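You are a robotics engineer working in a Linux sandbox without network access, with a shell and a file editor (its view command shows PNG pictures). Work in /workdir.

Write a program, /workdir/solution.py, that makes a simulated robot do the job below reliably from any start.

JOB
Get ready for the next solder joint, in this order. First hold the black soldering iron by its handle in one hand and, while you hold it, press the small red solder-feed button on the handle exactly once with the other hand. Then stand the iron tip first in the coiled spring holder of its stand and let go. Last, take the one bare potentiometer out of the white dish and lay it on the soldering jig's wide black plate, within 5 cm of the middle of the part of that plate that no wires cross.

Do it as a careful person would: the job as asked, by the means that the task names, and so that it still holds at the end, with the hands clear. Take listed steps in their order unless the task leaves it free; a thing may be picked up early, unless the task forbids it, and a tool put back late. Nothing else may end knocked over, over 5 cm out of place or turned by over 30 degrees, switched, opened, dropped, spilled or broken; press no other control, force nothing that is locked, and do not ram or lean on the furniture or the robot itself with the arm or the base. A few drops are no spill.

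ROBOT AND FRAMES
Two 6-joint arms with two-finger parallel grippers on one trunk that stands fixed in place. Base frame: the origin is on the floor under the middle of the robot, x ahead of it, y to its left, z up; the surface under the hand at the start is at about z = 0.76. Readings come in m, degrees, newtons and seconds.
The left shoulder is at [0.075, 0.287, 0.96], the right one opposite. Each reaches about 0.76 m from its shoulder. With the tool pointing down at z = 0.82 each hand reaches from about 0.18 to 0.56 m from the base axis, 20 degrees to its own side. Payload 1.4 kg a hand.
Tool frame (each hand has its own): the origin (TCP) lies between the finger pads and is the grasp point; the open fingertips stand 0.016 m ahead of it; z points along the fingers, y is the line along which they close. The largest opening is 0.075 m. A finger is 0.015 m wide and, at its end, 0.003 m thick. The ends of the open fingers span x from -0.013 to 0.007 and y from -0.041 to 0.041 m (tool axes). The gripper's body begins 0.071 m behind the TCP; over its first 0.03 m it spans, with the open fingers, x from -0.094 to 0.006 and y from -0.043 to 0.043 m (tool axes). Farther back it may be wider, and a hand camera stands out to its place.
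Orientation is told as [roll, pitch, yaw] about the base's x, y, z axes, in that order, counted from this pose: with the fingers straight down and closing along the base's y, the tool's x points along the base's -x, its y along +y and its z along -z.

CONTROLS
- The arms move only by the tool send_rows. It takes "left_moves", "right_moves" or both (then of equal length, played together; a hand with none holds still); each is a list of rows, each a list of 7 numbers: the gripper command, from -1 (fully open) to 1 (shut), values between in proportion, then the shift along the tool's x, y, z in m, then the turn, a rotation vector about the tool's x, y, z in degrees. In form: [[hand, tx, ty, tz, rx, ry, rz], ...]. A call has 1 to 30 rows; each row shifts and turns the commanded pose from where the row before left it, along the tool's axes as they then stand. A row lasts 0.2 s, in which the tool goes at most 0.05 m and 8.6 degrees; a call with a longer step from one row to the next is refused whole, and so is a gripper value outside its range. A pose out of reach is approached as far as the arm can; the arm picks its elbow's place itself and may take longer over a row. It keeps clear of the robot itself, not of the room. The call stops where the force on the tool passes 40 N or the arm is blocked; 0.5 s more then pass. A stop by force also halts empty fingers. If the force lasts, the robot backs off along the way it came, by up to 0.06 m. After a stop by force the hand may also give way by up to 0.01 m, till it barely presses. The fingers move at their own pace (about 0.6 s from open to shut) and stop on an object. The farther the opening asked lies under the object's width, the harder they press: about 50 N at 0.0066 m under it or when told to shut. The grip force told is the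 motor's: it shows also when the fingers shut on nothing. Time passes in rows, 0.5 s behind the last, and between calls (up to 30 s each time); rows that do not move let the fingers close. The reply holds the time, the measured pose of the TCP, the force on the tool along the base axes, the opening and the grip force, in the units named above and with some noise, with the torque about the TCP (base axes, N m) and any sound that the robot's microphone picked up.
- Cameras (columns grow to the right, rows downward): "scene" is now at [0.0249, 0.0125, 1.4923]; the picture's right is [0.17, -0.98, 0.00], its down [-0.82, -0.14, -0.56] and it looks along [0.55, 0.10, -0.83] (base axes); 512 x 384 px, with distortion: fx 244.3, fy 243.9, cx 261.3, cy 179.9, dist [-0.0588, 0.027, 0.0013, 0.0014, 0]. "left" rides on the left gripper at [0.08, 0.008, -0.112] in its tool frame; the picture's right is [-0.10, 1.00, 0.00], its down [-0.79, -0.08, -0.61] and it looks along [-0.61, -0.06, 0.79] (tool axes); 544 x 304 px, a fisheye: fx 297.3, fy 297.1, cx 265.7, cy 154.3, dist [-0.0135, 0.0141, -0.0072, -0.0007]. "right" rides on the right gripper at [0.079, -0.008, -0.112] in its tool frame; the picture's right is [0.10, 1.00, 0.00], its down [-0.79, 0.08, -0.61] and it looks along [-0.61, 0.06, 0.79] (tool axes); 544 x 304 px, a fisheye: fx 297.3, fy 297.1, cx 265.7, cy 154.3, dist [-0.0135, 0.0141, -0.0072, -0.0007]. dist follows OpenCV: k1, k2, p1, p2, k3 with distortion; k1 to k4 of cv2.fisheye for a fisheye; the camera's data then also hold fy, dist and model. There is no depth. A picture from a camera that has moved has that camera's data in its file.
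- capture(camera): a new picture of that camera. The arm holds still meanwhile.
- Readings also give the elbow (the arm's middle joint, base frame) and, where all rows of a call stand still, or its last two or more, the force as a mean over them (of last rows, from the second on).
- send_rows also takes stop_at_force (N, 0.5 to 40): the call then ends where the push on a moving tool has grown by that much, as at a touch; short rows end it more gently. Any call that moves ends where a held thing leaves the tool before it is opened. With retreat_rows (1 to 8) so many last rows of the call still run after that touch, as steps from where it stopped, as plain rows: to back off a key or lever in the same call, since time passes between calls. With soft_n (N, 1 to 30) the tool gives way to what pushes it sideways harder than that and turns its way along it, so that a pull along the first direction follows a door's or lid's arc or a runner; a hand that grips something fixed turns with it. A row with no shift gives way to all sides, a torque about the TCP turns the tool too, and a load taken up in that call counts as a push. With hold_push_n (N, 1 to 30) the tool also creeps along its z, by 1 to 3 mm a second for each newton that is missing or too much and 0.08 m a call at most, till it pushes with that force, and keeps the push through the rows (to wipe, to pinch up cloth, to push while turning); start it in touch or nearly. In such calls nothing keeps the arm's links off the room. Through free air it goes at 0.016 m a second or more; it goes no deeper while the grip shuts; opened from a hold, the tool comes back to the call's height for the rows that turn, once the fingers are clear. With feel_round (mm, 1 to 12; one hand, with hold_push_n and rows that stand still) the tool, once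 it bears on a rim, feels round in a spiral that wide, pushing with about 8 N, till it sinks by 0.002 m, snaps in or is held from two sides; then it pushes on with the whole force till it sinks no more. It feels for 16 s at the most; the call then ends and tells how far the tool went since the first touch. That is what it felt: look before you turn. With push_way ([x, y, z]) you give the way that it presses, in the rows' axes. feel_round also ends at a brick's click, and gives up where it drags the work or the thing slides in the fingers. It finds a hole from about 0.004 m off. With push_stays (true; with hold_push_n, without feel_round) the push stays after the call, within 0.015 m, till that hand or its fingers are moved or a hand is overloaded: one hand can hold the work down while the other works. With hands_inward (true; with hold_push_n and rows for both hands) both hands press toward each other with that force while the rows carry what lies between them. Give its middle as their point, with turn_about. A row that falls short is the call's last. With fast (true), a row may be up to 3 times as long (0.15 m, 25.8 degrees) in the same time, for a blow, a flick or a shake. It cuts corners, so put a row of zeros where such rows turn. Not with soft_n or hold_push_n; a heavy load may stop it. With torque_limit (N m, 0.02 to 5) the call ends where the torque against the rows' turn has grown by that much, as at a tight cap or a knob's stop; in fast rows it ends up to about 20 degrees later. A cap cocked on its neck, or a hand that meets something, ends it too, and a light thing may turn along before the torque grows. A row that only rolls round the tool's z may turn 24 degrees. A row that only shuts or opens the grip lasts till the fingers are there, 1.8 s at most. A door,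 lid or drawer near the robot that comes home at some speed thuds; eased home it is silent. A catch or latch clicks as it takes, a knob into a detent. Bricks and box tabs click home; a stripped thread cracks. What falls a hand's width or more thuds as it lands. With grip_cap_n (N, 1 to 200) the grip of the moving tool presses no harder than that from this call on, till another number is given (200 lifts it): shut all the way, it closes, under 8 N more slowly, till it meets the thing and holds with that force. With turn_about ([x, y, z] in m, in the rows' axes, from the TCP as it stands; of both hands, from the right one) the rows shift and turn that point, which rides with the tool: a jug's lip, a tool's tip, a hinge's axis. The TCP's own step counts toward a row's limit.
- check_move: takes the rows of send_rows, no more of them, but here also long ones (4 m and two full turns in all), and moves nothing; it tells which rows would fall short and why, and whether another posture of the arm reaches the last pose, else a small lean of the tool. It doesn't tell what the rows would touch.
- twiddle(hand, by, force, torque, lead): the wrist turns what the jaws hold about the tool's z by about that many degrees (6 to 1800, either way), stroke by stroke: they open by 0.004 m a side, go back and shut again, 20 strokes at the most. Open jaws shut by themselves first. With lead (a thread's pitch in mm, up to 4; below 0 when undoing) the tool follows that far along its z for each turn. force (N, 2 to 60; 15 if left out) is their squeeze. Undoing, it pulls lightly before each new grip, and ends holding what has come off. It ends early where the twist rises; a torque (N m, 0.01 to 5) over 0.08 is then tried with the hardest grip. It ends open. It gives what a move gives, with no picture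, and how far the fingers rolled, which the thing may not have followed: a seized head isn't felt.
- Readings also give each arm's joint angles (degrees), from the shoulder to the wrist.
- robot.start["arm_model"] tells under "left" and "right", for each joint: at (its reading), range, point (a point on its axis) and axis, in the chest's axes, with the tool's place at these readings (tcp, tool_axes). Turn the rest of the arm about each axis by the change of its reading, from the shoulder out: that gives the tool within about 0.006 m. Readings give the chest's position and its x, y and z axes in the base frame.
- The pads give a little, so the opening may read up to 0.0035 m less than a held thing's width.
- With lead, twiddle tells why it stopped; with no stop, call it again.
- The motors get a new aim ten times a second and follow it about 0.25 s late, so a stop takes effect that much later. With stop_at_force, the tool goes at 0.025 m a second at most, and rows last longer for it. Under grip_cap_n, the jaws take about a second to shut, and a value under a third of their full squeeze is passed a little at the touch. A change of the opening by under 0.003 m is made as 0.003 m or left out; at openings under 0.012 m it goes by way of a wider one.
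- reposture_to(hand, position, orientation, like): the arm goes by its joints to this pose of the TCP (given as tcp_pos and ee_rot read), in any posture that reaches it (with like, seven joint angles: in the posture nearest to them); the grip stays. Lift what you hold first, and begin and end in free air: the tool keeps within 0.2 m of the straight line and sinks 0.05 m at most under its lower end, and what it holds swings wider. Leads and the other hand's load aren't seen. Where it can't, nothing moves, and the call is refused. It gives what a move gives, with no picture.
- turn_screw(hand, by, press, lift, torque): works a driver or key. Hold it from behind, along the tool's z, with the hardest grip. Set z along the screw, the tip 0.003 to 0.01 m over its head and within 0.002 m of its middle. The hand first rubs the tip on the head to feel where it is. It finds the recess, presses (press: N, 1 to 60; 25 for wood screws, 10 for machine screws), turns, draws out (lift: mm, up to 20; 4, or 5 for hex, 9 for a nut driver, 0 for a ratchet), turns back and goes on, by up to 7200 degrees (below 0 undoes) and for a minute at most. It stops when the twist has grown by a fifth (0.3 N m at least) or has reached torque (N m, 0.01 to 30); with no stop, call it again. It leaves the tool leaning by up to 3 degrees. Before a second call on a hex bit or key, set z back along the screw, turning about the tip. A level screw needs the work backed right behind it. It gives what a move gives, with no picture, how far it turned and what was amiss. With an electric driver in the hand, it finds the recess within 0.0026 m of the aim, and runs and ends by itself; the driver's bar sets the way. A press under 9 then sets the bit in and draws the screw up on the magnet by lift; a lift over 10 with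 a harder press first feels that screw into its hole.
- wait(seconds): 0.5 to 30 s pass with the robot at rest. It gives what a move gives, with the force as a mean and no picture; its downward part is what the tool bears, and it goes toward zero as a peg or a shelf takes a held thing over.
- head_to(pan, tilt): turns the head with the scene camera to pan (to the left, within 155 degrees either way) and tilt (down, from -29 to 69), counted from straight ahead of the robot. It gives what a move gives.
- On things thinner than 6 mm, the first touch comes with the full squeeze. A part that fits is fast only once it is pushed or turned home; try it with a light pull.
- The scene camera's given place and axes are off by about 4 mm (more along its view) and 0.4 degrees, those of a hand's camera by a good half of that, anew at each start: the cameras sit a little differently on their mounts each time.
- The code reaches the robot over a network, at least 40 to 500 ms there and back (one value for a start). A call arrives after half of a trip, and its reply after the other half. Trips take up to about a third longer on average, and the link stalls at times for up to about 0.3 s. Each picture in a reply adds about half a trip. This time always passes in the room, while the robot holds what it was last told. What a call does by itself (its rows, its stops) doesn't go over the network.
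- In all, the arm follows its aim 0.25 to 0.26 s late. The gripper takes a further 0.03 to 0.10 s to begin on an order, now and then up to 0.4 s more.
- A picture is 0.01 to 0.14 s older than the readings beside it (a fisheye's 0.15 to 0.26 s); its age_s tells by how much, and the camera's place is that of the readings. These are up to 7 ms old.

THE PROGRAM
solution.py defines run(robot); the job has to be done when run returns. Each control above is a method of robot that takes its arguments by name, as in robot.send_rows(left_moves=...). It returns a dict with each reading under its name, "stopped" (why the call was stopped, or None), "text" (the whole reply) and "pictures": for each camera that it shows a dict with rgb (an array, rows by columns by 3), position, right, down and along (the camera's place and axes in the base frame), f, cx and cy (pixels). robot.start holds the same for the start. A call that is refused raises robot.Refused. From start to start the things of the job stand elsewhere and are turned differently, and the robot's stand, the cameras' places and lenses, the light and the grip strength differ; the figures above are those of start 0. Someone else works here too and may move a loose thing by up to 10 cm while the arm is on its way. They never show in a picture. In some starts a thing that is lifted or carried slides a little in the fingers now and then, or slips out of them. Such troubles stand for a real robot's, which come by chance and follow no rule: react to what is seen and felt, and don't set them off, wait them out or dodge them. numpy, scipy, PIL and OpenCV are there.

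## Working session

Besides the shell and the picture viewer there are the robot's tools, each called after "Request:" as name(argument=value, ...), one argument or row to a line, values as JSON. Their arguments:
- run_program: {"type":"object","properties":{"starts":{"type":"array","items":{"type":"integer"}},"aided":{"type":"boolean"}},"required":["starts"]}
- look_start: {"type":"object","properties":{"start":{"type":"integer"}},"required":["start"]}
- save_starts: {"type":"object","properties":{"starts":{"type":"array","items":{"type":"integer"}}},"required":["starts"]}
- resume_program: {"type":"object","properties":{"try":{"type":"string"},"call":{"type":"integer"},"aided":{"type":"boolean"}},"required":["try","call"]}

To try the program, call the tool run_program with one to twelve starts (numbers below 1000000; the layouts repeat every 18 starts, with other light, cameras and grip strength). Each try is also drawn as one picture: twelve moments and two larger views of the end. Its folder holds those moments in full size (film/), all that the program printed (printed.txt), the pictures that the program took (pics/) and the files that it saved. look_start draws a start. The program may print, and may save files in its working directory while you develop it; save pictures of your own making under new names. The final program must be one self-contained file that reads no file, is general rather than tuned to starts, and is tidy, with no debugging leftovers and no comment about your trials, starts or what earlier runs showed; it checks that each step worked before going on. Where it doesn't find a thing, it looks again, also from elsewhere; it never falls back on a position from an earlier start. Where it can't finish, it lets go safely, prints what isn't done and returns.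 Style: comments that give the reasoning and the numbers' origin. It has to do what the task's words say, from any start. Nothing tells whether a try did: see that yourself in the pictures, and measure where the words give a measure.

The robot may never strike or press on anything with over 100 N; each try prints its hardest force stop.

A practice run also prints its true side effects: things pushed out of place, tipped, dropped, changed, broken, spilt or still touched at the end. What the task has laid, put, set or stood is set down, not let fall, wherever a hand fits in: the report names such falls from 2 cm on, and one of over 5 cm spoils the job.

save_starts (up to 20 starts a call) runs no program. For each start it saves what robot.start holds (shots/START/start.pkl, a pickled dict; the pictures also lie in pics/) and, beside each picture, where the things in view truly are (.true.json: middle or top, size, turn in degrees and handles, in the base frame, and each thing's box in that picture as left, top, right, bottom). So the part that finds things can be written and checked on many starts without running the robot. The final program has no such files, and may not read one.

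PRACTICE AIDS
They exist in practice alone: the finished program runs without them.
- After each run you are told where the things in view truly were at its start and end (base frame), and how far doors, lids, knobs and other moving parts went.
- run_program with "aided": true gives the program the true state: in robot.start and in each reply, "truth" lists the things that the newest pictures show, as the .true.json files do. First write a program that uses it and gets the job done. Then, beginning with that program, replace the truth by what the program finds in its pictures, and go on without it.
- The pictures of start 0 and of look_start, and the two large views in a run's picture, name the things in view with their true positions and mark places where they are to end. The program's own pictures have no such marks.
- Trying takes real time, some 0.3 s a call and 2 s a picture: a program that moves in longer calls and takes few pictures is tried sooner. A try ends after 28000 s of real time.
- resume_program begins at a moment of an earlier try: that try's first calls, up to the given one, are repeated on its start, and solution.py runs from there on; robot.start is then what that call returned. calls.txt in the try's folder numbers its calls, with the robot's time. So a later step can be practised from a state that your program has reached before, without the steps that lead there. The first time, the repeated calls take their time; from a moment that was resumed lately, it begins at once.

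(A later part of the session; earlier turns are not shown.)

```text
truly, at the start (base frame, m): soldering iron middle [0.443, -0.255, 0.771], turned 105.0 degrees; solder feed button middle [0.447, -0.254, 0.782], slid to -0.0 (shut 0.0, open 0.002); spring holder top [0.664, -0.166, 0.777], turned -90.0 degrees; jig-held potentiometer middle [0.62, 0.236, 0.773], turned -90.0 degrees; black jig plate top [0.48, 0.045, 0.779], turned -95.0 degrees; jig-held potentiometer middle [0.445, -0.002, 0.772], turned -95.0 degrees; short paper sheet middle [0.487, -0.208, 0.76], its own corners [[0.411, -0.126, 0.76], [0.397, -0.266, 0.761], [0.561, -0.284, 0.76], [0.579, -0.156, 0.76]], 100% lying open; lead plug middle [0.477, 0.106, 0.763], turned to -0.2 degrees (shut 0.0, open 100.0); jig-held potentiometer middle [0.461, -0.004, 0.772], turned -95.0 degrees; jig-held potentiometer middle [0.476, -0.005, 0.772], turned -95.0 degrees; jig-held potentiometer middle [0.492, -0.006, 0.772], turned -95.0 degrees; jig-held potentiometer middle [0.508, -0.008, 0.772], turned -95.0 degrees; soldering jig middle [0.519, -0.004, 0.77], turned -95.0 degrees; lower paper sheet middle [0.528, -0.095, 0.76], its own corners [[0.426, 0.012, 0.76], [0.405, -0.178, 0.761], [0.63, -0.204, 0.76], [0.65, -0.011, 0.76]], 100% lying open; pen cap middle [0.557, -0.202, 0.763], turned 95.0 degrees; jig-held potentiometer middle [0.523, -0.009, 0.772], turned -95.0 degrees
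truly, at the end (base frame, m): soldering iron middle [0.469, -0.254, 0.906], turned 69.0 degrees; solder feed button middle [0.473, -0.255, 0.918], slid to -0.0 (shut 0.0, open 0.002); spring holder top [0.664, -0.166, 0.777], turned -90.0 degrees; black jig plate top [0.481, 0.045, 0.779], turned -95.0 degrees; short paper sheet middle [0.487, -0.208, 0.76], its own corners [[0.411, -0.126, 0.76], [0.397, -0.266, 0.76], [0.561, -0.285, 0.76], [0.579, -0.156, 0.76]], 100% lying open; pen cap middle [0.557, -0.202, 0.763], turned 95.0 degrees; packing tape roll middle [0.613, -0.274, 0.797], turned -90.0 degrees; circuit board middle [0.617, -0.264, 0.761], turned -97.0 degrees; lower paper sheet middle [0.528, -0.095, 0.76], its own corners [[0.426, 0.012, 0.76], [0.405, -0.178, 0.761], [0.63, -0.204, 0.76], [0.65, -0.011, 0.76]], 100% lying open; tip sponge middle [0.636, -0.118, 0.769]; iron stand middle [0.663, -0.145, 0.804], turned -132.0 degrees; spare solder spool middle [0.67, -0.445, 0.775], turned -90.0 degrees; soldering jig middle [0.519, -0.004, 0.77], turned -95.0 degrees; upper paper sheet middle [0.572, 0.017, 0.76], its own corners [[0.433, 0.13, 0.76], [0.421, -0.059, 0.76], [0.716, -0.111, 0.76], [0.718, 0.106, 0.76]], 100% lying open; iron cable middle [0.489, -0.597, 0.797]; heat dial middle [0.67, -0.516, 0.795], turned to 162.0 degrees (shut 0.0, open 270.0)
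truly, parts that move: solder feed button slides from 0 (shut) to 2 (open) mm: -0 at the start, -0 to 1.7 on the way, -0 at the end; lead plug turns from 0 (shut) to 100 (open) degrees: -0.2 at the start, -0.2 to -0 on the way, -0 at the end; lead plug turns from 0 (shut) to 100 (open) degrees: -0 at the start, -0 to -0 on the way, -0 at the end; lead plug turns from 0 (shut) to 100 (open) degrees: -0 at the start, -0 to -0 on the way, -0 at the end; lead plug turns from 0 (shut) to 100 (open) degrees: -0 at the start, -0 to -0 on the way, -0 at the end; lead wire turns from 0 (shut) to 100 (open) degrees: 0 at the start, 0 to 0 on the way, 0 at the end; lead plug turns from 0 (shut) to 100 (open) degrees: -0 at the start, -0 to -0 on the way, -0 at the end; lead wire turns from 0 (shut) to 100 (open) degrees: -0 at the start, -0 to -0 on the way, -0 at the end

start 44: the program ran to its end; ended at 256 s after 200 calls; force stops 0; side effects: iron is still touched; picture: runs/034_start44/film.png
truly, at the start (base frame, m): soldering iron middle [0.365, -0.299, 0.771], turned 96.0 degrees; solder feed button middle [0.369, -0.298, 0.782], slid to -0.0 (shut 0.0, open 0.002); spring holder top [0.564, -0.216, 0.777], turned -90.0 degrees; jig-held potentiometer middle [0.52, 0.186, 0.773], turned -90.0 degrees; black jig plate top [0.38, -0.005, 0.779], turned -95.0 degrees; short paper sheet middle [0.387, -0.258, 0.76], its own corners [[0.311, -0.176, 0.76], [0.297, -0.316, 0.76], [0.461, -0.334, 0.76], [0.479, -0.206, 0.76]], 100% lying open; pen cap middle [0.457, -0.252, 0.763], turned 94.0 degrees; packing tape roll middle [0.513, -0.324, 0.797], turned -90.0 degrees; jig-held potentiometer middle [0.345, -0.052, 0.772], turned -95.0 degrees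; potentiometer shaft middle [0.344, -0.065, 0.77], turned to 150.0 degrees (shut 0.0, open 300.0); jig-held potentiometer middle [0.361, -0.054, 0.772], turned -95.0 degrees; lead plug middle [0.377, 0.056, 0.763], turned to -0.2 degrees (shut 0.0, open 100.0); potentiometer shaft middle [0.36, -0.066, 0.77], turned to 150.0 degrees (shut 0.0, open 300.0); jig-held potentiometer middle [0.376, -0.055, 0.772], turned -95.0 degrees; potentiometer shaft middle [0.375, -0.067, 0.77], turned to 150.0 degrees (shut 0.0, open 300.0); jig-held potentiometer middle [0.392, -0.056, 0.772], turned -95.0 degrees
truly, at the end (base frame, m): soldering iron middle [0.38, -0.297, 0.905], turned 71.0 degrees; solder feed button middle [0.383, -0.297, 0.917], slid to -0.0 (shut 0.0, open 0.002); spring holder top [0.564, -0.216, 0.777], turned -90.0 degrees; short paper sheet middle [0.387, -0.258, 0.76], its own corners [[0.311, -0.176, 0.76], [0.297, -0.316, 0.76], [0.461, -0.335, 0.76], [0.479, -0.206, 0.76]], 100% lying open; pen cap middle [0.457, -0.252, 0.763], turned 94.0 degrees; packing tape roll middle [0.513, -0.324, 0.797], turned -90.0 degrees; circuit board middle [0.517, -0.314, 0.761], turned -97.0 degrees; lower paper sheet middle [0.428, -0.145, 0.76], its own corners [[0.326, -0.038, 0.76], [0.305, -0.228, 0.761], [0.53, -0.254, 0.76], [0.55, -0.061, 0.76]], 100% lying open; tip sponge middle [0.536, -0.167, 0.769]; iron stand middle [0.563, -0.195, 0.804], turned -132.0 degrees; potentiometer shaft middle [0.375, -0.067, 0.77], turned to 150.0 degrees (shut 0.0, open 300.0); potentiometer shaft middle [0.36, -0.066, 0.77], turned to 150.0 degrees (shut 0.0, open 300.0); potentiometer shaft middle [0.344, -0.065, 0.77], turned to 150.0 degrees (shut 0.0, open 300.0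); spare solder spool middle [0.57, -0.495, 0.775], turned -90.0 degrees; soldering jig middle [0.419, -0.054, 0.77], turned -95.0 degrees; rubber band middle [0.549, -0.081, 0.761]
truly, parts that move: solder feed button slides from 0 (shut) to 2 (open) mm: -0 at the start, -0 to 2 on the way, -0 at the end; potentiometer shaft turns from 0 (shut) to 300 (open) degrees: 150 at the start, 150 to 150 on the way, 150 at the end; lead plug turns from 0 (shut) to 100 (open) degrees: -0.2 at the start, -0.2 to -0.2 on the way, -0.2 at the end; potentiometer shaft turns from 0 (shut) to 300 (open) degrees: 150 at the start, 150 to 150 on the way, 150 at the end; potentiometer shaft turns from 0 (shut) to 300 (open) degrees: 150 at the start, 150 to 150 on the way, 150 at the end; lead plug turns from 0 (shut) to 100 (open) degrees: -0 at the start, -0 to -0 on the way, -0 at the end; lead plug turns from 0 (shut) to 100 (open) degrees: -0 at the start, -0 to -0 on the way, -0 at the end; lead plug turns from 0 (shut) to 100 (open) degrees: -0 at the start, -0 to -0 on the way, -0 at the end

start 39: the program ran to its end; ended at 175 s after 162 calls; force stops 0; side effects: iron is still touched; picture: runs/034_start39/film.png
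truly, at the start (base frame, m): soldering iron middle [0.343, -0.269, 0.771], turned 112.0 degrees; solder feed button middle [0.347, -0.268, 0.782], slid to -0.0 (shut 0.0, open 0.002); spring holder top [0.564, -0.166, 0.777], turned -90.0 degrees; jig-held potentiometer middle [0.52, 0.236, 0.773], turned -90.0 degrees; black jig plate top [0.38, 0.045, 0.779], turned -95.0 degrees; jig-held potentiometer middle [0.345, -0.002, 0.772], turned -95.0 degrees; potentiometer shaft middle [0.344, -0.014, 0.77], turned to 150.0 degrees (shut 0.0, open 300.0); jig-held potentiometer middle [0.361, -0.004, 0.772], turned -95.0 degrees; potentiometer shaft middle [0.36, -0.016, 0.77], turned to 150.0 degrees (shut 0.0, open 300.0); lead plug middle [0.377, 0.106, 0.763], turned to -0.1 degrees (shut 0.0, open 100.0); jig-held potentiometer middle [0.376, -0.005, 0.772], turned -95.0 degrees; jig-held potentiometer middle [0.392, -0.006, 0.772], turned -95.0 degrees; jig-held potentiometer middle [0.407, -0.008, 0.772], turned -95.0 degrees; soldering jig middle [0.419, -0.004, 0.77], turned -95.0 degrees; short paper sheet middle [0.387, -0.208, 0.76], its own corners [[0.311, -0.126, 0.76], [0.297, -0.266, 0.761], [0.461, -0.284, 0.76], [0.479, -0.156, 0.76]], 100% lying open; wire lead middle [0.366, 0.205, 0.762], turned 95.0 degrees
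truly, at the end (base frame, m): soldering iron middle [0.376, -0.261, 0.895], turned 82.0 degrees; solder feed button middle [0.38, -0.26, 0.906], slid to -0.0 (shut 0.0, open 0.002); spring holder top [0.564, -0.166, 0.777], turned -90.0 degrees; black jig plate top [0.38, 0.045, 0.779], turned -95.0 degrees; short paper sheet middle [0.387, -0.208, 0.76], its own corners [[0.311, -0.126, 0.76], [0.297, -0.266, 0.76], [0.461, -0.284, 0.76], [0.479, -0.156, 0.76]], 100% lying open; pen cap middle [0.457, -0.202, 0.763], turned 94.0 degrees; packing tape roll middle [0.513, -0.274, 0.797], turned -90.0 degrees; circuit board middle [0.517, -0.264, 0.761], turned -97.0 degrees; lower paper sheet middle [0.428, -0.095, 0.76], its own corners [[0.326, 0.012, 0.76], [0.305, -0.178, 0.761], [0.53, -0.204, 0.76], [0.55, -0.011, 0.76]], 100% lying open; tip sponge middle [0.536, -0.117, 0.769]; iron stand middle [0.563, -0.145, 0.804], turned -132.0 degrees; spare solder spool middle [0.57, -0.445, 0.775], turned -90.0 degrees; soldering jig middle [0.419, -0.004, 0.77], turned -95.0 degrees; heat dial middle [0.57, -0.516, 0.795], turned to 162.0 degrees (shut 0.0, open 270.0); upper paper sheet middle [0.472, 0.017, 0.76], its own corners [[0.333, 0.13, 0.76], [0.321, -0.059, 0.76], [0.616, -0.111, 0.76], [0.618, 0.106, 0.76]], 100% lying open; iron cable middle [0.418, -0.605, 0.797]
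truly, parts that move: solder feed button slides from 0 (shut) to 2 (open) mm: -0 at the start, -0 to 1.9 on the way, -0 at the end; potentiometer shaft turns from 0 (shut) to 300 (open) degrees: 150 at the start, 150 to 150 on the way, 150 at the end; potentiometer shaft turns from 0 (shut) to 300 (open) degrees: 150 at the start, 150 to 150 on the way, 150 at the end; lead plug turns from 0 (shut) to 100 (open) degrees: -0.1 at the start, -0.1 to -0 on the way, -0 at the end; lead plug turns from 0 (shut) to 100 (open) degrees: -0 at the start, -0 to -0 on the way, -0 at the end; lead plug turns from 0 (shut) to 100 (open) degrees: -0 at the start, -0 to -0 on the way, -0 at the end; lead wire turns from 0 (shut) to 100 (open) degrees: 0 at the start, 0 to 0 on the way, 0 at the end; lead plug turns from 0 (shut) to 100 (open) degrees: -0 at the start, -0 to -0 on the way, -0 at the end

start 43: the program ran to its end; ended at 207 s after 167 calls; force stops 0; side effects: iron is still touched; picture: runs/034_start43/film.png
truly, at the start (base frame, m): soldering iron middle [0.418, -0.19, 0.771], turned 102.0 degrees; solder feed button middle [0.422, -0.188, 0.782], slid to -0.0 (shut 0.0, open 0.002); spring holder top [0.614, -0.116, 0.777], turned -90.0 degrees; jig-held potentiometer middle [0.57, 0.286, 0.773], turned -90.0 degrees; black jig plate top [0.43, 0.095, 0.779], turned -95.0 degrees; jig-held potentiometer middle [0.395, 0.048, 0.772], turned -95.0 degrees; potentiometer shaft middle [0.394, 0.036, 0.77], turned to 150.0 degrees (shut 0.0, open 300.0); jig-held potentiometer middle [0.411, 0.046, 0.772], turned -95.0 degrees; jig-held potentiometer middle [0.426, 0.045, 0.772], turned -95.0 degrees; lead plug middle [0.427,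 0.156, 0.763], turned to -0.1 degrees (shut 0.0, open 100.0); jig-held potentiometer middle [0.442, 0.044, 0.772], turned -95.0 degrees; short paper sheet middle [0.437, -0.158, 0.76], its own corners [[0.361, -0.076, 0.76], [0.347, -0.216, 0.76], [0.511, -0.234, 0.76], [0.529, -0.106, 0.76]], 100% lying open; jig-held potentiometer middle [0.457, 0.042, 0.772], turned -95.0 degrees; soldering jig middle [0.469, 0.046, 0.77], turned -95.0 degrees; jig-held potentiometer middle [0.473, 0.041, 0.772], turned -95.0 degrees; wire lead middle [0.416, 0.255, 0.762], turned 95.0 degrees
truly, at the end (base frame, m): soldering iron middle [0.445, -0.186, 0.901], turned 80.0 degrees; solder feed button middle [0.449, -0.186, 0.912], slid to -0.0 (shut 0.0, open 0.002); spring holder top [0.614, -0.116, 0.777], turned -90.0 degrees; short paper sheet middle [0.437, -0.158, 0.76], its own corners [[0.361, -0.076, 0.76], [0.347, -0.216, 0.76], [0.511, -0.234, 0.76], [0.529, -0.106, 0.76]], 100% lying open; pen cap middle [0.507, -0.152, 0.763], turned 94.0 degrees; packing tape roll middle [0.563, -0.224, 0.797], turned -90.0 degrees; circuit board middle [0.567, -0.214, 0.761], turned -97.0 degrees; lower paper sheet middle [0.478, -0.045, 0.76], its own corners [[0.376, 0.062, 0.76], [0.355, -0.128, 0.761], [0.58, -0.154, 0.76], [0.6, 0.039, 0.76]], 100% lying open; tip sponge middle [0.586, -0.067, 0.769]; iron stand middle [0.613, -0.095, 0.804], turned -132.0 degrees; spare solder spool middle [0.62, -0.395, 0.775], turned -90.0 degrees; soldering jig middle [0.469, 0.046, 0.77], turned -95.0 degrees; rubber band middle [0.593, 0.023, 0.762]; rubber band middle [0.599, 0.019, 0.761]; upper paper sheet middle [0.522, 0.067, 0.76], its own corners [[0.383, 0.18, 0.76], [0.371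, -0.009, 0.76], [0.666, -0.061, 0.76], [0.668, 0.156, 0.76]], 100% lying open; lead wire middle [0.551, 0.069, 0.78], turned to -0.1 degrees (shut 0.0, open 100.0)
truly, parts that move: solder feed button slides from 0 (shut) to 2 (open) mm: -0 at the start, -0 to 1.7 on the way, -0 at the end; potentiometer shaft turns from 0 (shut) to 300 (open) degrees: 150 at the start, 150 to 150 on the way, 150 at the end; lead plug turns from 0 (shut) to 100 (open) degrees: -0.1 at the start, -0.1 to -0.1 on the way, -0.1 at the end; lead plug turns from 0 (shut) to 100 (open) degrees: -0 at the start, -0 to -0 on the way, -0 at the end; lead plug turns from 0 (shut) to 100 (open) degrees: 0 at the start, 0 to 0 on the way, 0 at the end; lead plug turns from 0 (shut) to 100 (open) degrees: -0 at the start, -0 to -0 on the way, -0 at the end; lead plug turns from 0 (shut) to 100 (open) degrees: -0 at the start, -0 to -0 on the way, -0 at the end; lead wire turns from 0 (shut) to 100 (open) degrees: 0 at the start, 0 to 0 on the way, 0 at the end

start 37: the program ran to its end; ended at 212 s after 164 calls; force stops 0; side effects: iron is still touched; picture: runs/034_start37/film.png
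truly, at the start (base frame, m): soldering iron middle [0.269, -0.314, 0.771], turned 102.0 degrees; solder feed button middle [0.273, -0.312, 0.782], slid to -0.0 (shut 0.0, open 0.002); spring holder top [0.464, -0.216, 0.777], turned -90.0 degrees; jig-held potentiometer middle [0.42, 0.186, 0.773], turned -90.0 degrees; black jig plate top [0.28, -0.005, 0.779], turned -95.0 degrees; jig-held potentiometer middle [0.261, -0.054, 0.772], turned -95.0 degrees; jig-held potentiometer middle [0.276, -0.055, 0.772], turned -95.0 degrees; jig-held potentiometer middle [0.245, -0.052, 0.772], turned -95.0 degrees; jig-held potentiometer middle [0.292, -0.056, 0.772], turned -95.0 degrees; potentiometer shaft middle [0.26, -0.066, 0.77], turned to 150.0 degrees (shut 0.0, open 300.0); potentiometer shaft middle [0.275, -0.067, 0.77], turned to 150.0 degrees (shut 0.0, open 300.0); jig-held potentiometer middle [0.307, -0.058, 0.772], turned -95.0 degrees; potentiometer shaft middle [0.244, -0.064, 0.77], turned to 150.0 degrees (shut 0.0, open 300.0); potentiometer shaft middle [0.291, -0.069, 0.77], turned to 150.0 degrees (shut 0.0, open 300.0); soldering jig middle [0.319, -0.054, 0.77], turned -95.0 degrees; lead wire middle [0.355, -0.028, 0.78], turned to -0.7 degrees (shut 0.0, open 100.0)
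truly, at the end (base frame, m): soldering iron middle [0.357, -0.317, 0.91], turned 73.0 degrees; solder feed button middle [0.36, -0.318, 0.922], slid to -0.0 (shut 0.0, open 0.002); spring holder top [0.464, -0.216, 0.777], turned -90.0 degrees; packing tape roll middle [0.413, -0.324, 0.797], turned -90.0 degrees; pen cap middle [0.357, -0.252, 0.763], turned 95.0 degrees; circuit board middle [0.417, -0.314, 0.761], turned -97.0 degrees; short paper sheet middle [0.287, -0.258, 0.76], its own corners [[0.211, -0.176, 0.76], [0.197, -0.316, 0.76], [0.36, -0.335, 0.76], [0.379, -0.207, 0.76]], 100% lying open; iron stand middle [0.463, -0.195, 0.804], turned -132.0 degrees; tip sponge middle [0.436, -0.167, 0.769]; lower paper sheet middle [0.328, -0.145, 0.76], its own corners [[0.226, -0.038, 0.76], [0.205, -0.228, 0.761], [0.43, -0.254, 0.76], [0.45, -0.061, 0.76]], 100% lying open; spare solder spool middle [0.47, -0.495, 0.775], turned -90.0 degrees; heat dial middle [0.47, -0.566, 0.795], turned to 162.0 degrees (shut 0.0, open 270.0); dusty filter cassette middle [0.623, -0.32, 0.872], turned -90.0 degrees; spare solder spool middle [0.545, -0.499, 0.775], turned -50.0 degrees; extractor power switch middle [0.607, -0.37, 0.777], turned to -13.0 degrees (shut -13.0, open 13.0); lead wire middle [0.385, -0.03, 0.78], turned to -0.7 degrees (shut 0.0, open 100.0)
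truly, parts that move: solder feed button slides from 0 (shut) to 2 (open) mm: -0 at the start, -0 to 1.1 on the way, -0 at the end; potentiometer shaft turns from 0 (shut) to 300 (open) degrees: 150 at the start, 150 to 150 on the way, 150 at the end; potentiometer shaft turns from 0 (shut) to 300 (open) degrees: 150 at the start, 150 to 150 on the way, 150 at the end; potentiometer shaft turns from 0 (shut) to 300 (open) degrees: 150 at the start, 150 to 150 on the way, 150 at the end; potentiometer shaft turns from 0 (shut) to 300 (open) degrees: 150 at the start, 150 to 150 on the way, 150 at the end; lead wire turns from 0 (shut) to 100 (open) degrees: -0.7 at the start, -0.7 to -0 on the way, -0.7 at the end; lead plug turns from 0 (shut) to 100 (open) degrees: -0 at the start, -0 to -0 on the way, -0 at the end; lead plug turns from 0 (shut) to 100 (open) degrees: -0 at the start, -0 to -0 on the way, -0 at the end

start 50: the program ran to its end; ended at 195 s after 166 calls; force stops 0; side effects: iron is still touched; picture: runs/034_start50/film.png
truly, at the start (base frame, m): soldering iron middle [0.4, -0.199, 0.771], turned 109.0 degrees; solder feed button middle [0.403, -0.197, 0.782], slid to -0.0 (shut 0.0, open 0.002); spring holder top [0.614, -0.116, 0.777], turned -90.0 degrees; jig-held potentiometer middle [0.57, 0.286, 0.773], turned -90.0 degrees; black jig plate top [0.43, 0.095, 0.779], turned -95.0 degrees; short paper sheet middle [0.437, -0.158, 0.76], its own corners [[0.361, -0.076, 0.76], [0.347, -0.216, 0.76], [0.511, -0.234, 0.76], [0.529, -0.106, 0.76]], 100% lying open; jig-held potentiometer middle [0.395, 0.048, 0.772], turned -95.0 degrees; jig-held potentiometer middle [0.411, 0.046, 0.772], turned -95.0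 degrees; jig-held potentiometer middle [0.426, 0.045, 0.772], turned -95.0 degrees; lead plug middle [0.427, 0.156, 0.763], turned to -0.1 degrees (shut 0.0, open 100.0); jig-held potentiometer middle [0.442, 0.044, 0.772], turned -95.0 degrees; jig-held potentiometer middle [0.457, 0.042, 0.772], turned -95.0 degrees; lower paper sheet middle [0.478, -0.045, 0.76], its own corners [[0.376, 0.062, 0.76], [0.355, -0.128, 0.761], [0.58, -0.154, 0.76], [0.6, 0.039, 0.76]], 100% lying open; soldering jig middle [0.469, 0.046, 0.77], turned -95.0 degrees; wire lead middle [0.416, 0.255, 0.762], turned 95.0 degrees; pen cap middle [0.507, -0.152, 0.763], turned 95.0 degrees
truly, at the end (base frame, m): soldering iron middle [0.426, -0.194, 0.902], turned 80.0 degrees; solder feed button middle [0.43, -0.193, 0.914], slid to -0.0 (shut 0.0, open 0.002); spring holder top [0.614, -0.116, 0.777], turned -90.0 degrees; short paper sheet middle [0.437, -0.158, 0.76], its own corners [[0.361, -0.076, 0.76], [0.347, -0.216, 0.76], [0.511, -0.234, 0.76], [0.529, -0.106, 0.76]], 100% lying open; pen cap middle [0.507, -0.152, 0.763], turned 94.0 degrees; packing tape roll middle [0.563, -0.224, 0.797], turned -90.0 degrees; lower paper sheet middle [0.478, -0.045, 0.76], its own corners [[0.376, 0.062, 0.76], [0.355, -0.128, 0.761], [0.58, -0.154, 0.76], [0.6, 0.039, 0.76]], 100% lying open; circuit board middle [0.567, -0.214, 0.761], turned -97.0 degrees; tip sponge middle [0.586, -0.067, 0.769]; iron stand middle [0.613, -0.095, 0.804], turned -132.0 degrees; soldering jig middle [0.469, 0.046, 0.77], turned -95.0 degrees; spare solder spool middle [0.62, -0.395, 0.775], turned -90.0 degrees; rubber band middle [0.593, 0.023, 0.762]; rubber band middle [0.599, 0.019, 0.761];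 upper paper sheet middle [0.522, 0.067, 0.76], its own corners [[0.383, 0.18, 0.76], [0.371, -0.009, 0.76], [0.666, -0.061, 0.76], [0.668, 0.156, 0.76]], 100% lying open; heat dial middle [0.62, -0.466, 0.795], turned to 162.0 degrees (shut 0.0, open 270.0)
truly, parts that move: solder feed button slides from 0 (shut) to 2 (open) mm: -0 at the start, -0 to 2 on the way, -0 at the end; lead plug turns from 0 (shut) to 100 (open) degrees: -0.1 at the start, -0.1 to -0 on the way, -0 at the end; lead plug turns from 0 (shut) to 100 (open) degrees: -0 at the start, -0 to -0 on the way, -0 at the end; lead plug turns from 0 (shut) to 100 (open) degrees: -0 at the start, -0 to -0 on the way, -0 at the end; lead wire turns from 0 (shut) to 100 (open) degrees: 0 at the start, 0 to 0 on the way, 0 at the end; lead plug turns from 0 (shut) to 100 (open) degrees: -0 at the start, -0 to -0 on the way, -0 at the end; lead plug turns from 0 (shut) to 100 (open) degrees: 0 at the start, 0 to 0 on the way, 0 at the end; lead wire turns from 0 (shut) to 100 (open) degrees: -0 at the start, -0 to -0 on the way, -0 at the end

start 52: the program ran to its end; ended at 202 s after 170 calls; force stops 0; side effects: iron is still touched; picture: runs/034_start52/film.png
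truly, at the start (base frame, m): soldering iron middle [0.398, -0.2, 0.771], turned 111.0 degrees; solder feed button middle [0.402, -0.198, 0.782], slid to -0.0 (shut 0.0, open 0.002); spring holder top [0.614, -0.116, 0.777], turned -90.0 degrees; jig-held potentiometer middle [0.57, 0.286, 0.773], turned -90.0 degrees; black jig plate top [0.43, 0.095, 0.779], turned -95.0 degrees; jig-held potentiometer middle [0.395, 0.048, 0.772], turned -95.0 degrees; potentiometer shaft middle [0.394, 0.036, 0.77], turned to 150.0 degrees (shut 0.0, open 300.0); short paper sheet middle [0.437, -0.158, 0.76], its own corners [[0.361, -0.076, 0.76], [0.347, -0.216, 0.761], [0.511, -0.234, 0.76], [0.529, -0.106, 0.76]], 100% lying open; jig-held potentiometer middle [0.411, 0.046, 0.772], turned -95.0 degrees; potentiometer shaft middle [0.41, 0.034, 0.77], turned to 150.0 degrees (shut 0.0, open 300.0); jig-held potentiometer middle [0.426, 0.045, 0.772], turned -95.0 degrees; potentiometer shaft middle [0.425, 0.033, 0.77], turned to 150.0 degrees (shut 0.0, open 300.0); lead plug middle [0.427, 0.156, 0.763], turned to -0.1 degrees (shut 0.0, open 100.0); jig-held potentiometer middle [0.442, 0.044, 0.772], turned -95.0 degrees; potentiometer shaft middle [0.441, 0.031, 0.77], turned to 150.0 degrees (shut 0.0, open 300.0); jig-held potentiometer middle [0.457, 0.042, 0.772], turned -95.0 degrees
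truly, at the end (base frame, m): soldering iron middle [0.431, -0.193, 0.9], turned 79.0 degrees; solder feed button middle [0.435, -0.193, 0.912], slid to -0.0 (shut 0.0, open 0.002); spring holder top [0.614, -0.116, 0.777], turned -90.0 degrees; short paper sheet middle [0.437, -0.158, 0.76], its own corners [[0.361, -0.076, 0.76], [0.347, -0.216, 0.76], [0.511, -0.234, 0.76], [0.53, -0.106, 0.76]], 100% lying open; pen cap middle [0.507, -0.152, 0.763], turned 94.0 degrees; packing tape roll middle [0.563, -0.224, 0.797], turned -90.0 degrees; lower paper sheet middle [0.478, -0.045, 0.76], its own corners [[0.376, 0.062, 0.76], [0.355, -0.128, 0.761], [0.58, -0.154, 0.76], [0.6, 0.039, 0.76]], 100% lying open; circuit board middle [0.567, -0.214, 0.761], turned -97.0 degrees; tip sponge middle [0.586, -0.067, 0.769]; iron stand middle [0.613, -0.095, 0.804], turned -132.0 degrees; spare solder spool middle [0.62, -0.395, 0.775], turned -90.0 degrees; soldering jig middle [0.469, 0.046, 0.77], turned -95.0 degrees; upper paper sheet middle [0.522, 0.067, 0.76], its own corners [[0.383, 0.18, 0.76], [0.371, -0.009, 0.76], [0.666, -0.061, 0.76], [0.668, 0.156, 0.76]], 100% lying open; heat dial middle [0.62, -0.466, 0.795], turned to 162.0 degrees (shut 0.0, open 270.0); iron cable middle [0.465, -0.546, 0.796]; spare solder spool middle [0.695, -0.399, 0.775], turned -50.0 degrees
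truly, parts that move: solder feed button slides from 0 (shut) to 2 (open) mm: -0 at the start, -0 to 1.6 on the way, -0 at the end; potentiometer shaft turns from 0 (shut) to 300 (open) degrees: 150 at the start, 150 to 150 on the way, 150 at the end; potentiometer shaft turns from 0 (shut) to 300 (open) degrees: 150 at the start, 150 to 150 on the way, 150 at the end; potentiometer shaft turns from 0 (shut) to 300 (open) degrees: 150 at the start, 150 to 150 on the way, 150 at the end; lead plug turns from 0 (shut) to 100 (open) degrees: -0.1 at the start, -0.1 to -0 on the way, -0 at the end; potentiometer shaft turns from 0 (shut) to 300 (open) degrees: 150 at the start, 150 to 150 on the way, 150 at the end; lead plug turns from 0 (shut) to 100 (open) degrees: -0 at the start, -0 to -0 on the way, -0 at the end; lead plug turns from 0 (shut) to 100 (open) degrees: -0 at the start, -0 to -0 on the way, -0 at the end

start 36: the program ran to its end; ended at 205 s after 166 calls; force stops 0; side effects: iron is still touched; picture: runs/034_start36/film.png
truly, at the start (base frame, m): soldering iron middle [0.353, -0.209, 0.771], turned 106.0 degrees; solder feed button middle [0.356, -0.208, 0.782], slid to -0.0 (shut 0.0, open 0.002); spring holder top [0.564, -0.116, 0.777], turned -90.0 degrees; jig-held potentiometer middle [0.52, 0.286, 0.773], turned -90.0 degrees; black jig plate top [0.38, 0.095, 0.779], turned -95.0 degrees; jig-held potentiometer middle [0.345, 0.048, 0.772], turned -95.0 degrees; jig-held potentiometer middle [0.361, 0.046, 0.772], turned -95.0 degrees; short paper sheet middle [0.387, -0.158, 0.76], its own corners [[0.311, -0.076, 0.76], [0.297, -0.216, 0.761], [0.461, -0.234, 0.76], [0.479, -0.106, 0.76]], 100%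 lying open; potentiometer shaft middle [0.344, 0.036, 0.77], turned to 150.0 degrees (shut 0.0, open 300.0); jig-held potentiometer middle [0.376, 0.045, 0.772], turned -95.0 degrees; potentiometer shaft middle [0.36, 0.034, 0.77], turned to 150.0 degrees (shut 0.0, open 300.0); lead plug middle [0.377, 0.156, 0.763], turned to -0.1 degrees (shut 0.0, open 100.0); potentiometer shaft middle [0.375, 0.033, 0.77], turned to 150.0 degrees (shut 0.0, open 300.0); jig-held potentiometer middle [0.392, 0.044, 0.772], turned -95.0 degrees; potentiometer shaft middle [0.391, 0.031, 0.77], turned to 150.0 degrees (shut 0.0, open 300.0); jig-held potentiometer middle [0.407, 0.042, 0.772], turned -95.0 degrees
truly, at the end (base frame, m): soldering iron middle [0.381, -0.206, 0.899], turned 79.0 degrees; solder feed button middle [0.386, -0.206, 0.91], slid to -0.0 (shut 0.0, open 0.002); spring holder top [0.564, -0.116, 0.777], turned -90.0 degrees; short paper sheet middle [0.387, -0.158, 0.76], its own corners [[0.311, -0.076, 0.76], [0.297, -0.216, 0.76], [0.461, -0.234, 0.76], [0.479, -0.106, 0.76]], 100% lying open; pen cap middle [0.457, -0.152, 0.763], turned 94.0 degrees; packing tape roll middle [0.513, -0.224, 0.797], turned -90.0 degrees; circuit board middle [0.517, -0.214, 0.761], turned -97.0 degrees; lower paper sheet middle [0.428, -0.045, 0.76], its own corners [[0.326, 0.062, 0.76], [0.305, -0.128, 0.761], [0.53, -0.154, 0.76], [0.55, 0.039, 0.76]], 100% lying open; tip sponge middle [0.536, -0.067, 0.769]; iron stand middle [0.563, -0.095, 0.804], turned -132.0 degrees; spare solder spool middle [0.57, -0.395, 0.775], turned -90.0 degrees; soldering jig middle [0.419, 0.046, 0.77], turned -95.0 degrees; rubber band middle [0.543, 0.023, 0.762]; rubber band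 middle [0.549, 0.019, 0.761]; upper paper sheet middle [0.472, 0.067, 0.76], its own corners [[0.333, 0.18, 0.76], [0.321, -0.009, 0.76], [0.616, -0.061, 0.76], [0.618, 0.156, 0.76]], 100% lying open; heat dial middle [0.57, -0.466, 0.795], turned to 162.0 degrees (shut 0.0, open 270.0)
truly, parts that move: solder feed button slides from 0 (shut) to 2 (open) mm: -0 at the start, -0 to 2 on the way, -0 at the end; potentiometer shaft turns from 0 (shut) to 300 (open) degrees: 150 at the start, 150 to 150 on the way, 150 at the end; potentiometer shaft turns from 0 (shut) to 300 (open) degrees: 150 at the start, 150 to 150 on the way, 150 at the end; lead plug turns from 0 (shut) to 100 (open) degrees: -0.1 at the start, -0.1 to -0 on the way, -0 at the end; potentiometer shaft turns from 0 (shut) to 300 (open) degrees: 150 at the start, 150 to 150 on the way, 150 at the end; potentiometer shaft turns from 0 (shut) to 300 (open) degrees: 150 at the start, 150 to 150 on the way, 150 at the end; lead plug turns from 0 (shut) to 100 (open) degrees: -0 at the start, -0 to -0 on the way, -0 at the end; lead plug turns from 0 (shut) to 100 (open) degrees: 0 at the start, 0 to 0 on the way, 0 at the end

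start 49: the program ran to its end; ended at 238 s after 185 calls; force stops 0; side effects: iron is still touched; picture: runs/034_start49/film.png
truly, at the start (base frame, m): soldering iron middle [0.228, -0.249, 0.771], turned 96.0 degrees; solder feed button middle [0.232, -0.248, 0.782], slid to -0.0 (shut 0.0, open 0.002); spring holder top [0.464, -0.166, 0.777], turned -90.0 degrees; jig-held potentiometer middle [0.42, 0.236, 0.773], turned -90.0 degrees; black jig plate top [0.28, 0.045, 0.779], turned -95.0 degrees; packing tape roll middle [0.413, -0.274, 0.797], turned -90.0 degrees; short paper sheet middle [0.287, -0.208, 0.76], its own corners [[0.211, -0.126, 0.76], [0.197, -0.266, 0.761], [0.361, -0.284, 0.76], [0.379, -0.156, 0.76]], 100% lying open; pen cap middle [0.357, -0.202, 0.763], turned 95.0 degrees; circuit board middle [0.417, -0.264, 0.761], turned -97.0 degrees; jig-held potentiometer middle [0.261, -0.004, 0.772], turned -95.0 degrees; jig-held potentiometer middle [0.245, -0.002, 0.772], turned -95.0 degrees; jig-held potentiometer middle [0.276, -0.005, 0.772], turned -95.0 degrees; jig-held potentiometer middle [0.292, -0.006, 0.772], turned -95.0 degrees; potentiometer shaft middle [0.26, -0.016, 0.77], turned to 150.0 degrees (shut 0.0, open 300.0); potentiometer shaft middle [0.244, -0.014, 0.77], turned to 150.0 degrees (shut 0.0, open 300.0); potentiometer shaft middle [0.275, -0.017, 0.77], turned to 150.0 degrees (shut 0.0, open 300.0)
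truly, at the end (base frame, m): soldering iron middle [0.358, -0.249, 0.905], turned 77.0 degrees; solder feed button middle [0.363, -0.249, 0.917], slid to -0.0 (shut 0.0, open 0.002); spring holder top [0.464, -0.166, 0.777], turned -90.0 degrees; packing tape roll middle [0.413, -0.274, 0.797], turned -90.0 degrees; pen cap middle [0.357, -0.201, 0.763], turned 95.0 degrees; circuit board middle [0.417, -0.264, 0.761], turned -97.0 degrees; short paper sheet middle [0.287, -0.208, 0.76], its own corners [[0.211, -0.126, 0.76], [0.197, -0.266, 0.76], [0.361, -0.284, 0.76], [0.38, -0.156, 0.76]], 100% lying open; iron stand middle [0.463, -0.145, 0.804], turned -132.0 degrees; tip sponge middle [0.436, -0.117, 0.769]; lower paper sheet middle [0.328, -0.095, 0.76], its own corners [[0.226, 0.012, 0.76], [0.205, -0.178, 0.761], [0.43, -0.204, 0.76], [0.45, -0.011, 0.76]], 100% lying open; spare solder spool middle [0.47, -0.445, 0.775], turned -90.0 degrees; potentiometer shaft middle [0.369, -0.025, 0.771], turned to 150.0 degrees (shut 0.0, open 300.0); potentiometer shaft middle [0.384, -0.026, 0.771], turned to 150.0 degrees (shut 0.0, open 300.0); potentiometer shaft middle [0.353, -0.024, 0.771], turned to 150.0 degrees (shut 0.0, open 300.0); potentiometer shaft middle [0.338, -0.023, 0.77], turned to 150.0 degrees (shut 0.0, open 300.0); potentiometer shaft middle [0.322, -0.021, 0.77], turned to 150.0 degrees (shut 0.0, open 300.0)
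truly, parts that move: solder feed button slides from 0 (shut) to 2 (open) mm: -0 at the start, -0 to 2 on the way, -0 at the end; potentiometer shaft turns from 0 (shut) to 300 (open) degrees: 150 at the start, 150 to 150 on the way, 150 at the end; potentiometer shaft turns from 0 (shut) to 300 (open) degrees: 150 at the start, 150 to 150 on the way, 150 at the end; potentiometer shaft turns from 0 (shut) to 300 (open) degrees: 150 at the start, 150 to 150 on the way, 150 at the end; lead plug turns from 0 (shut) to 100 (open) degrees: -0 at the start, -0 to -0 on the way, -0 at the end; lead wire turns from 0 (shut) to 100 (open) degrees: 0 at the start, 0 to 0 on the way, 0 at the end; lead plug turns from 0 (shut) to 100 (open) degrees: -0 at the start, -0 to -0 on the way, -0 at the end; lead wire turns from 0 (shut) to 100 (open) degrees: -0 at the start, -0 to -0 on the way, -0 at the end
```

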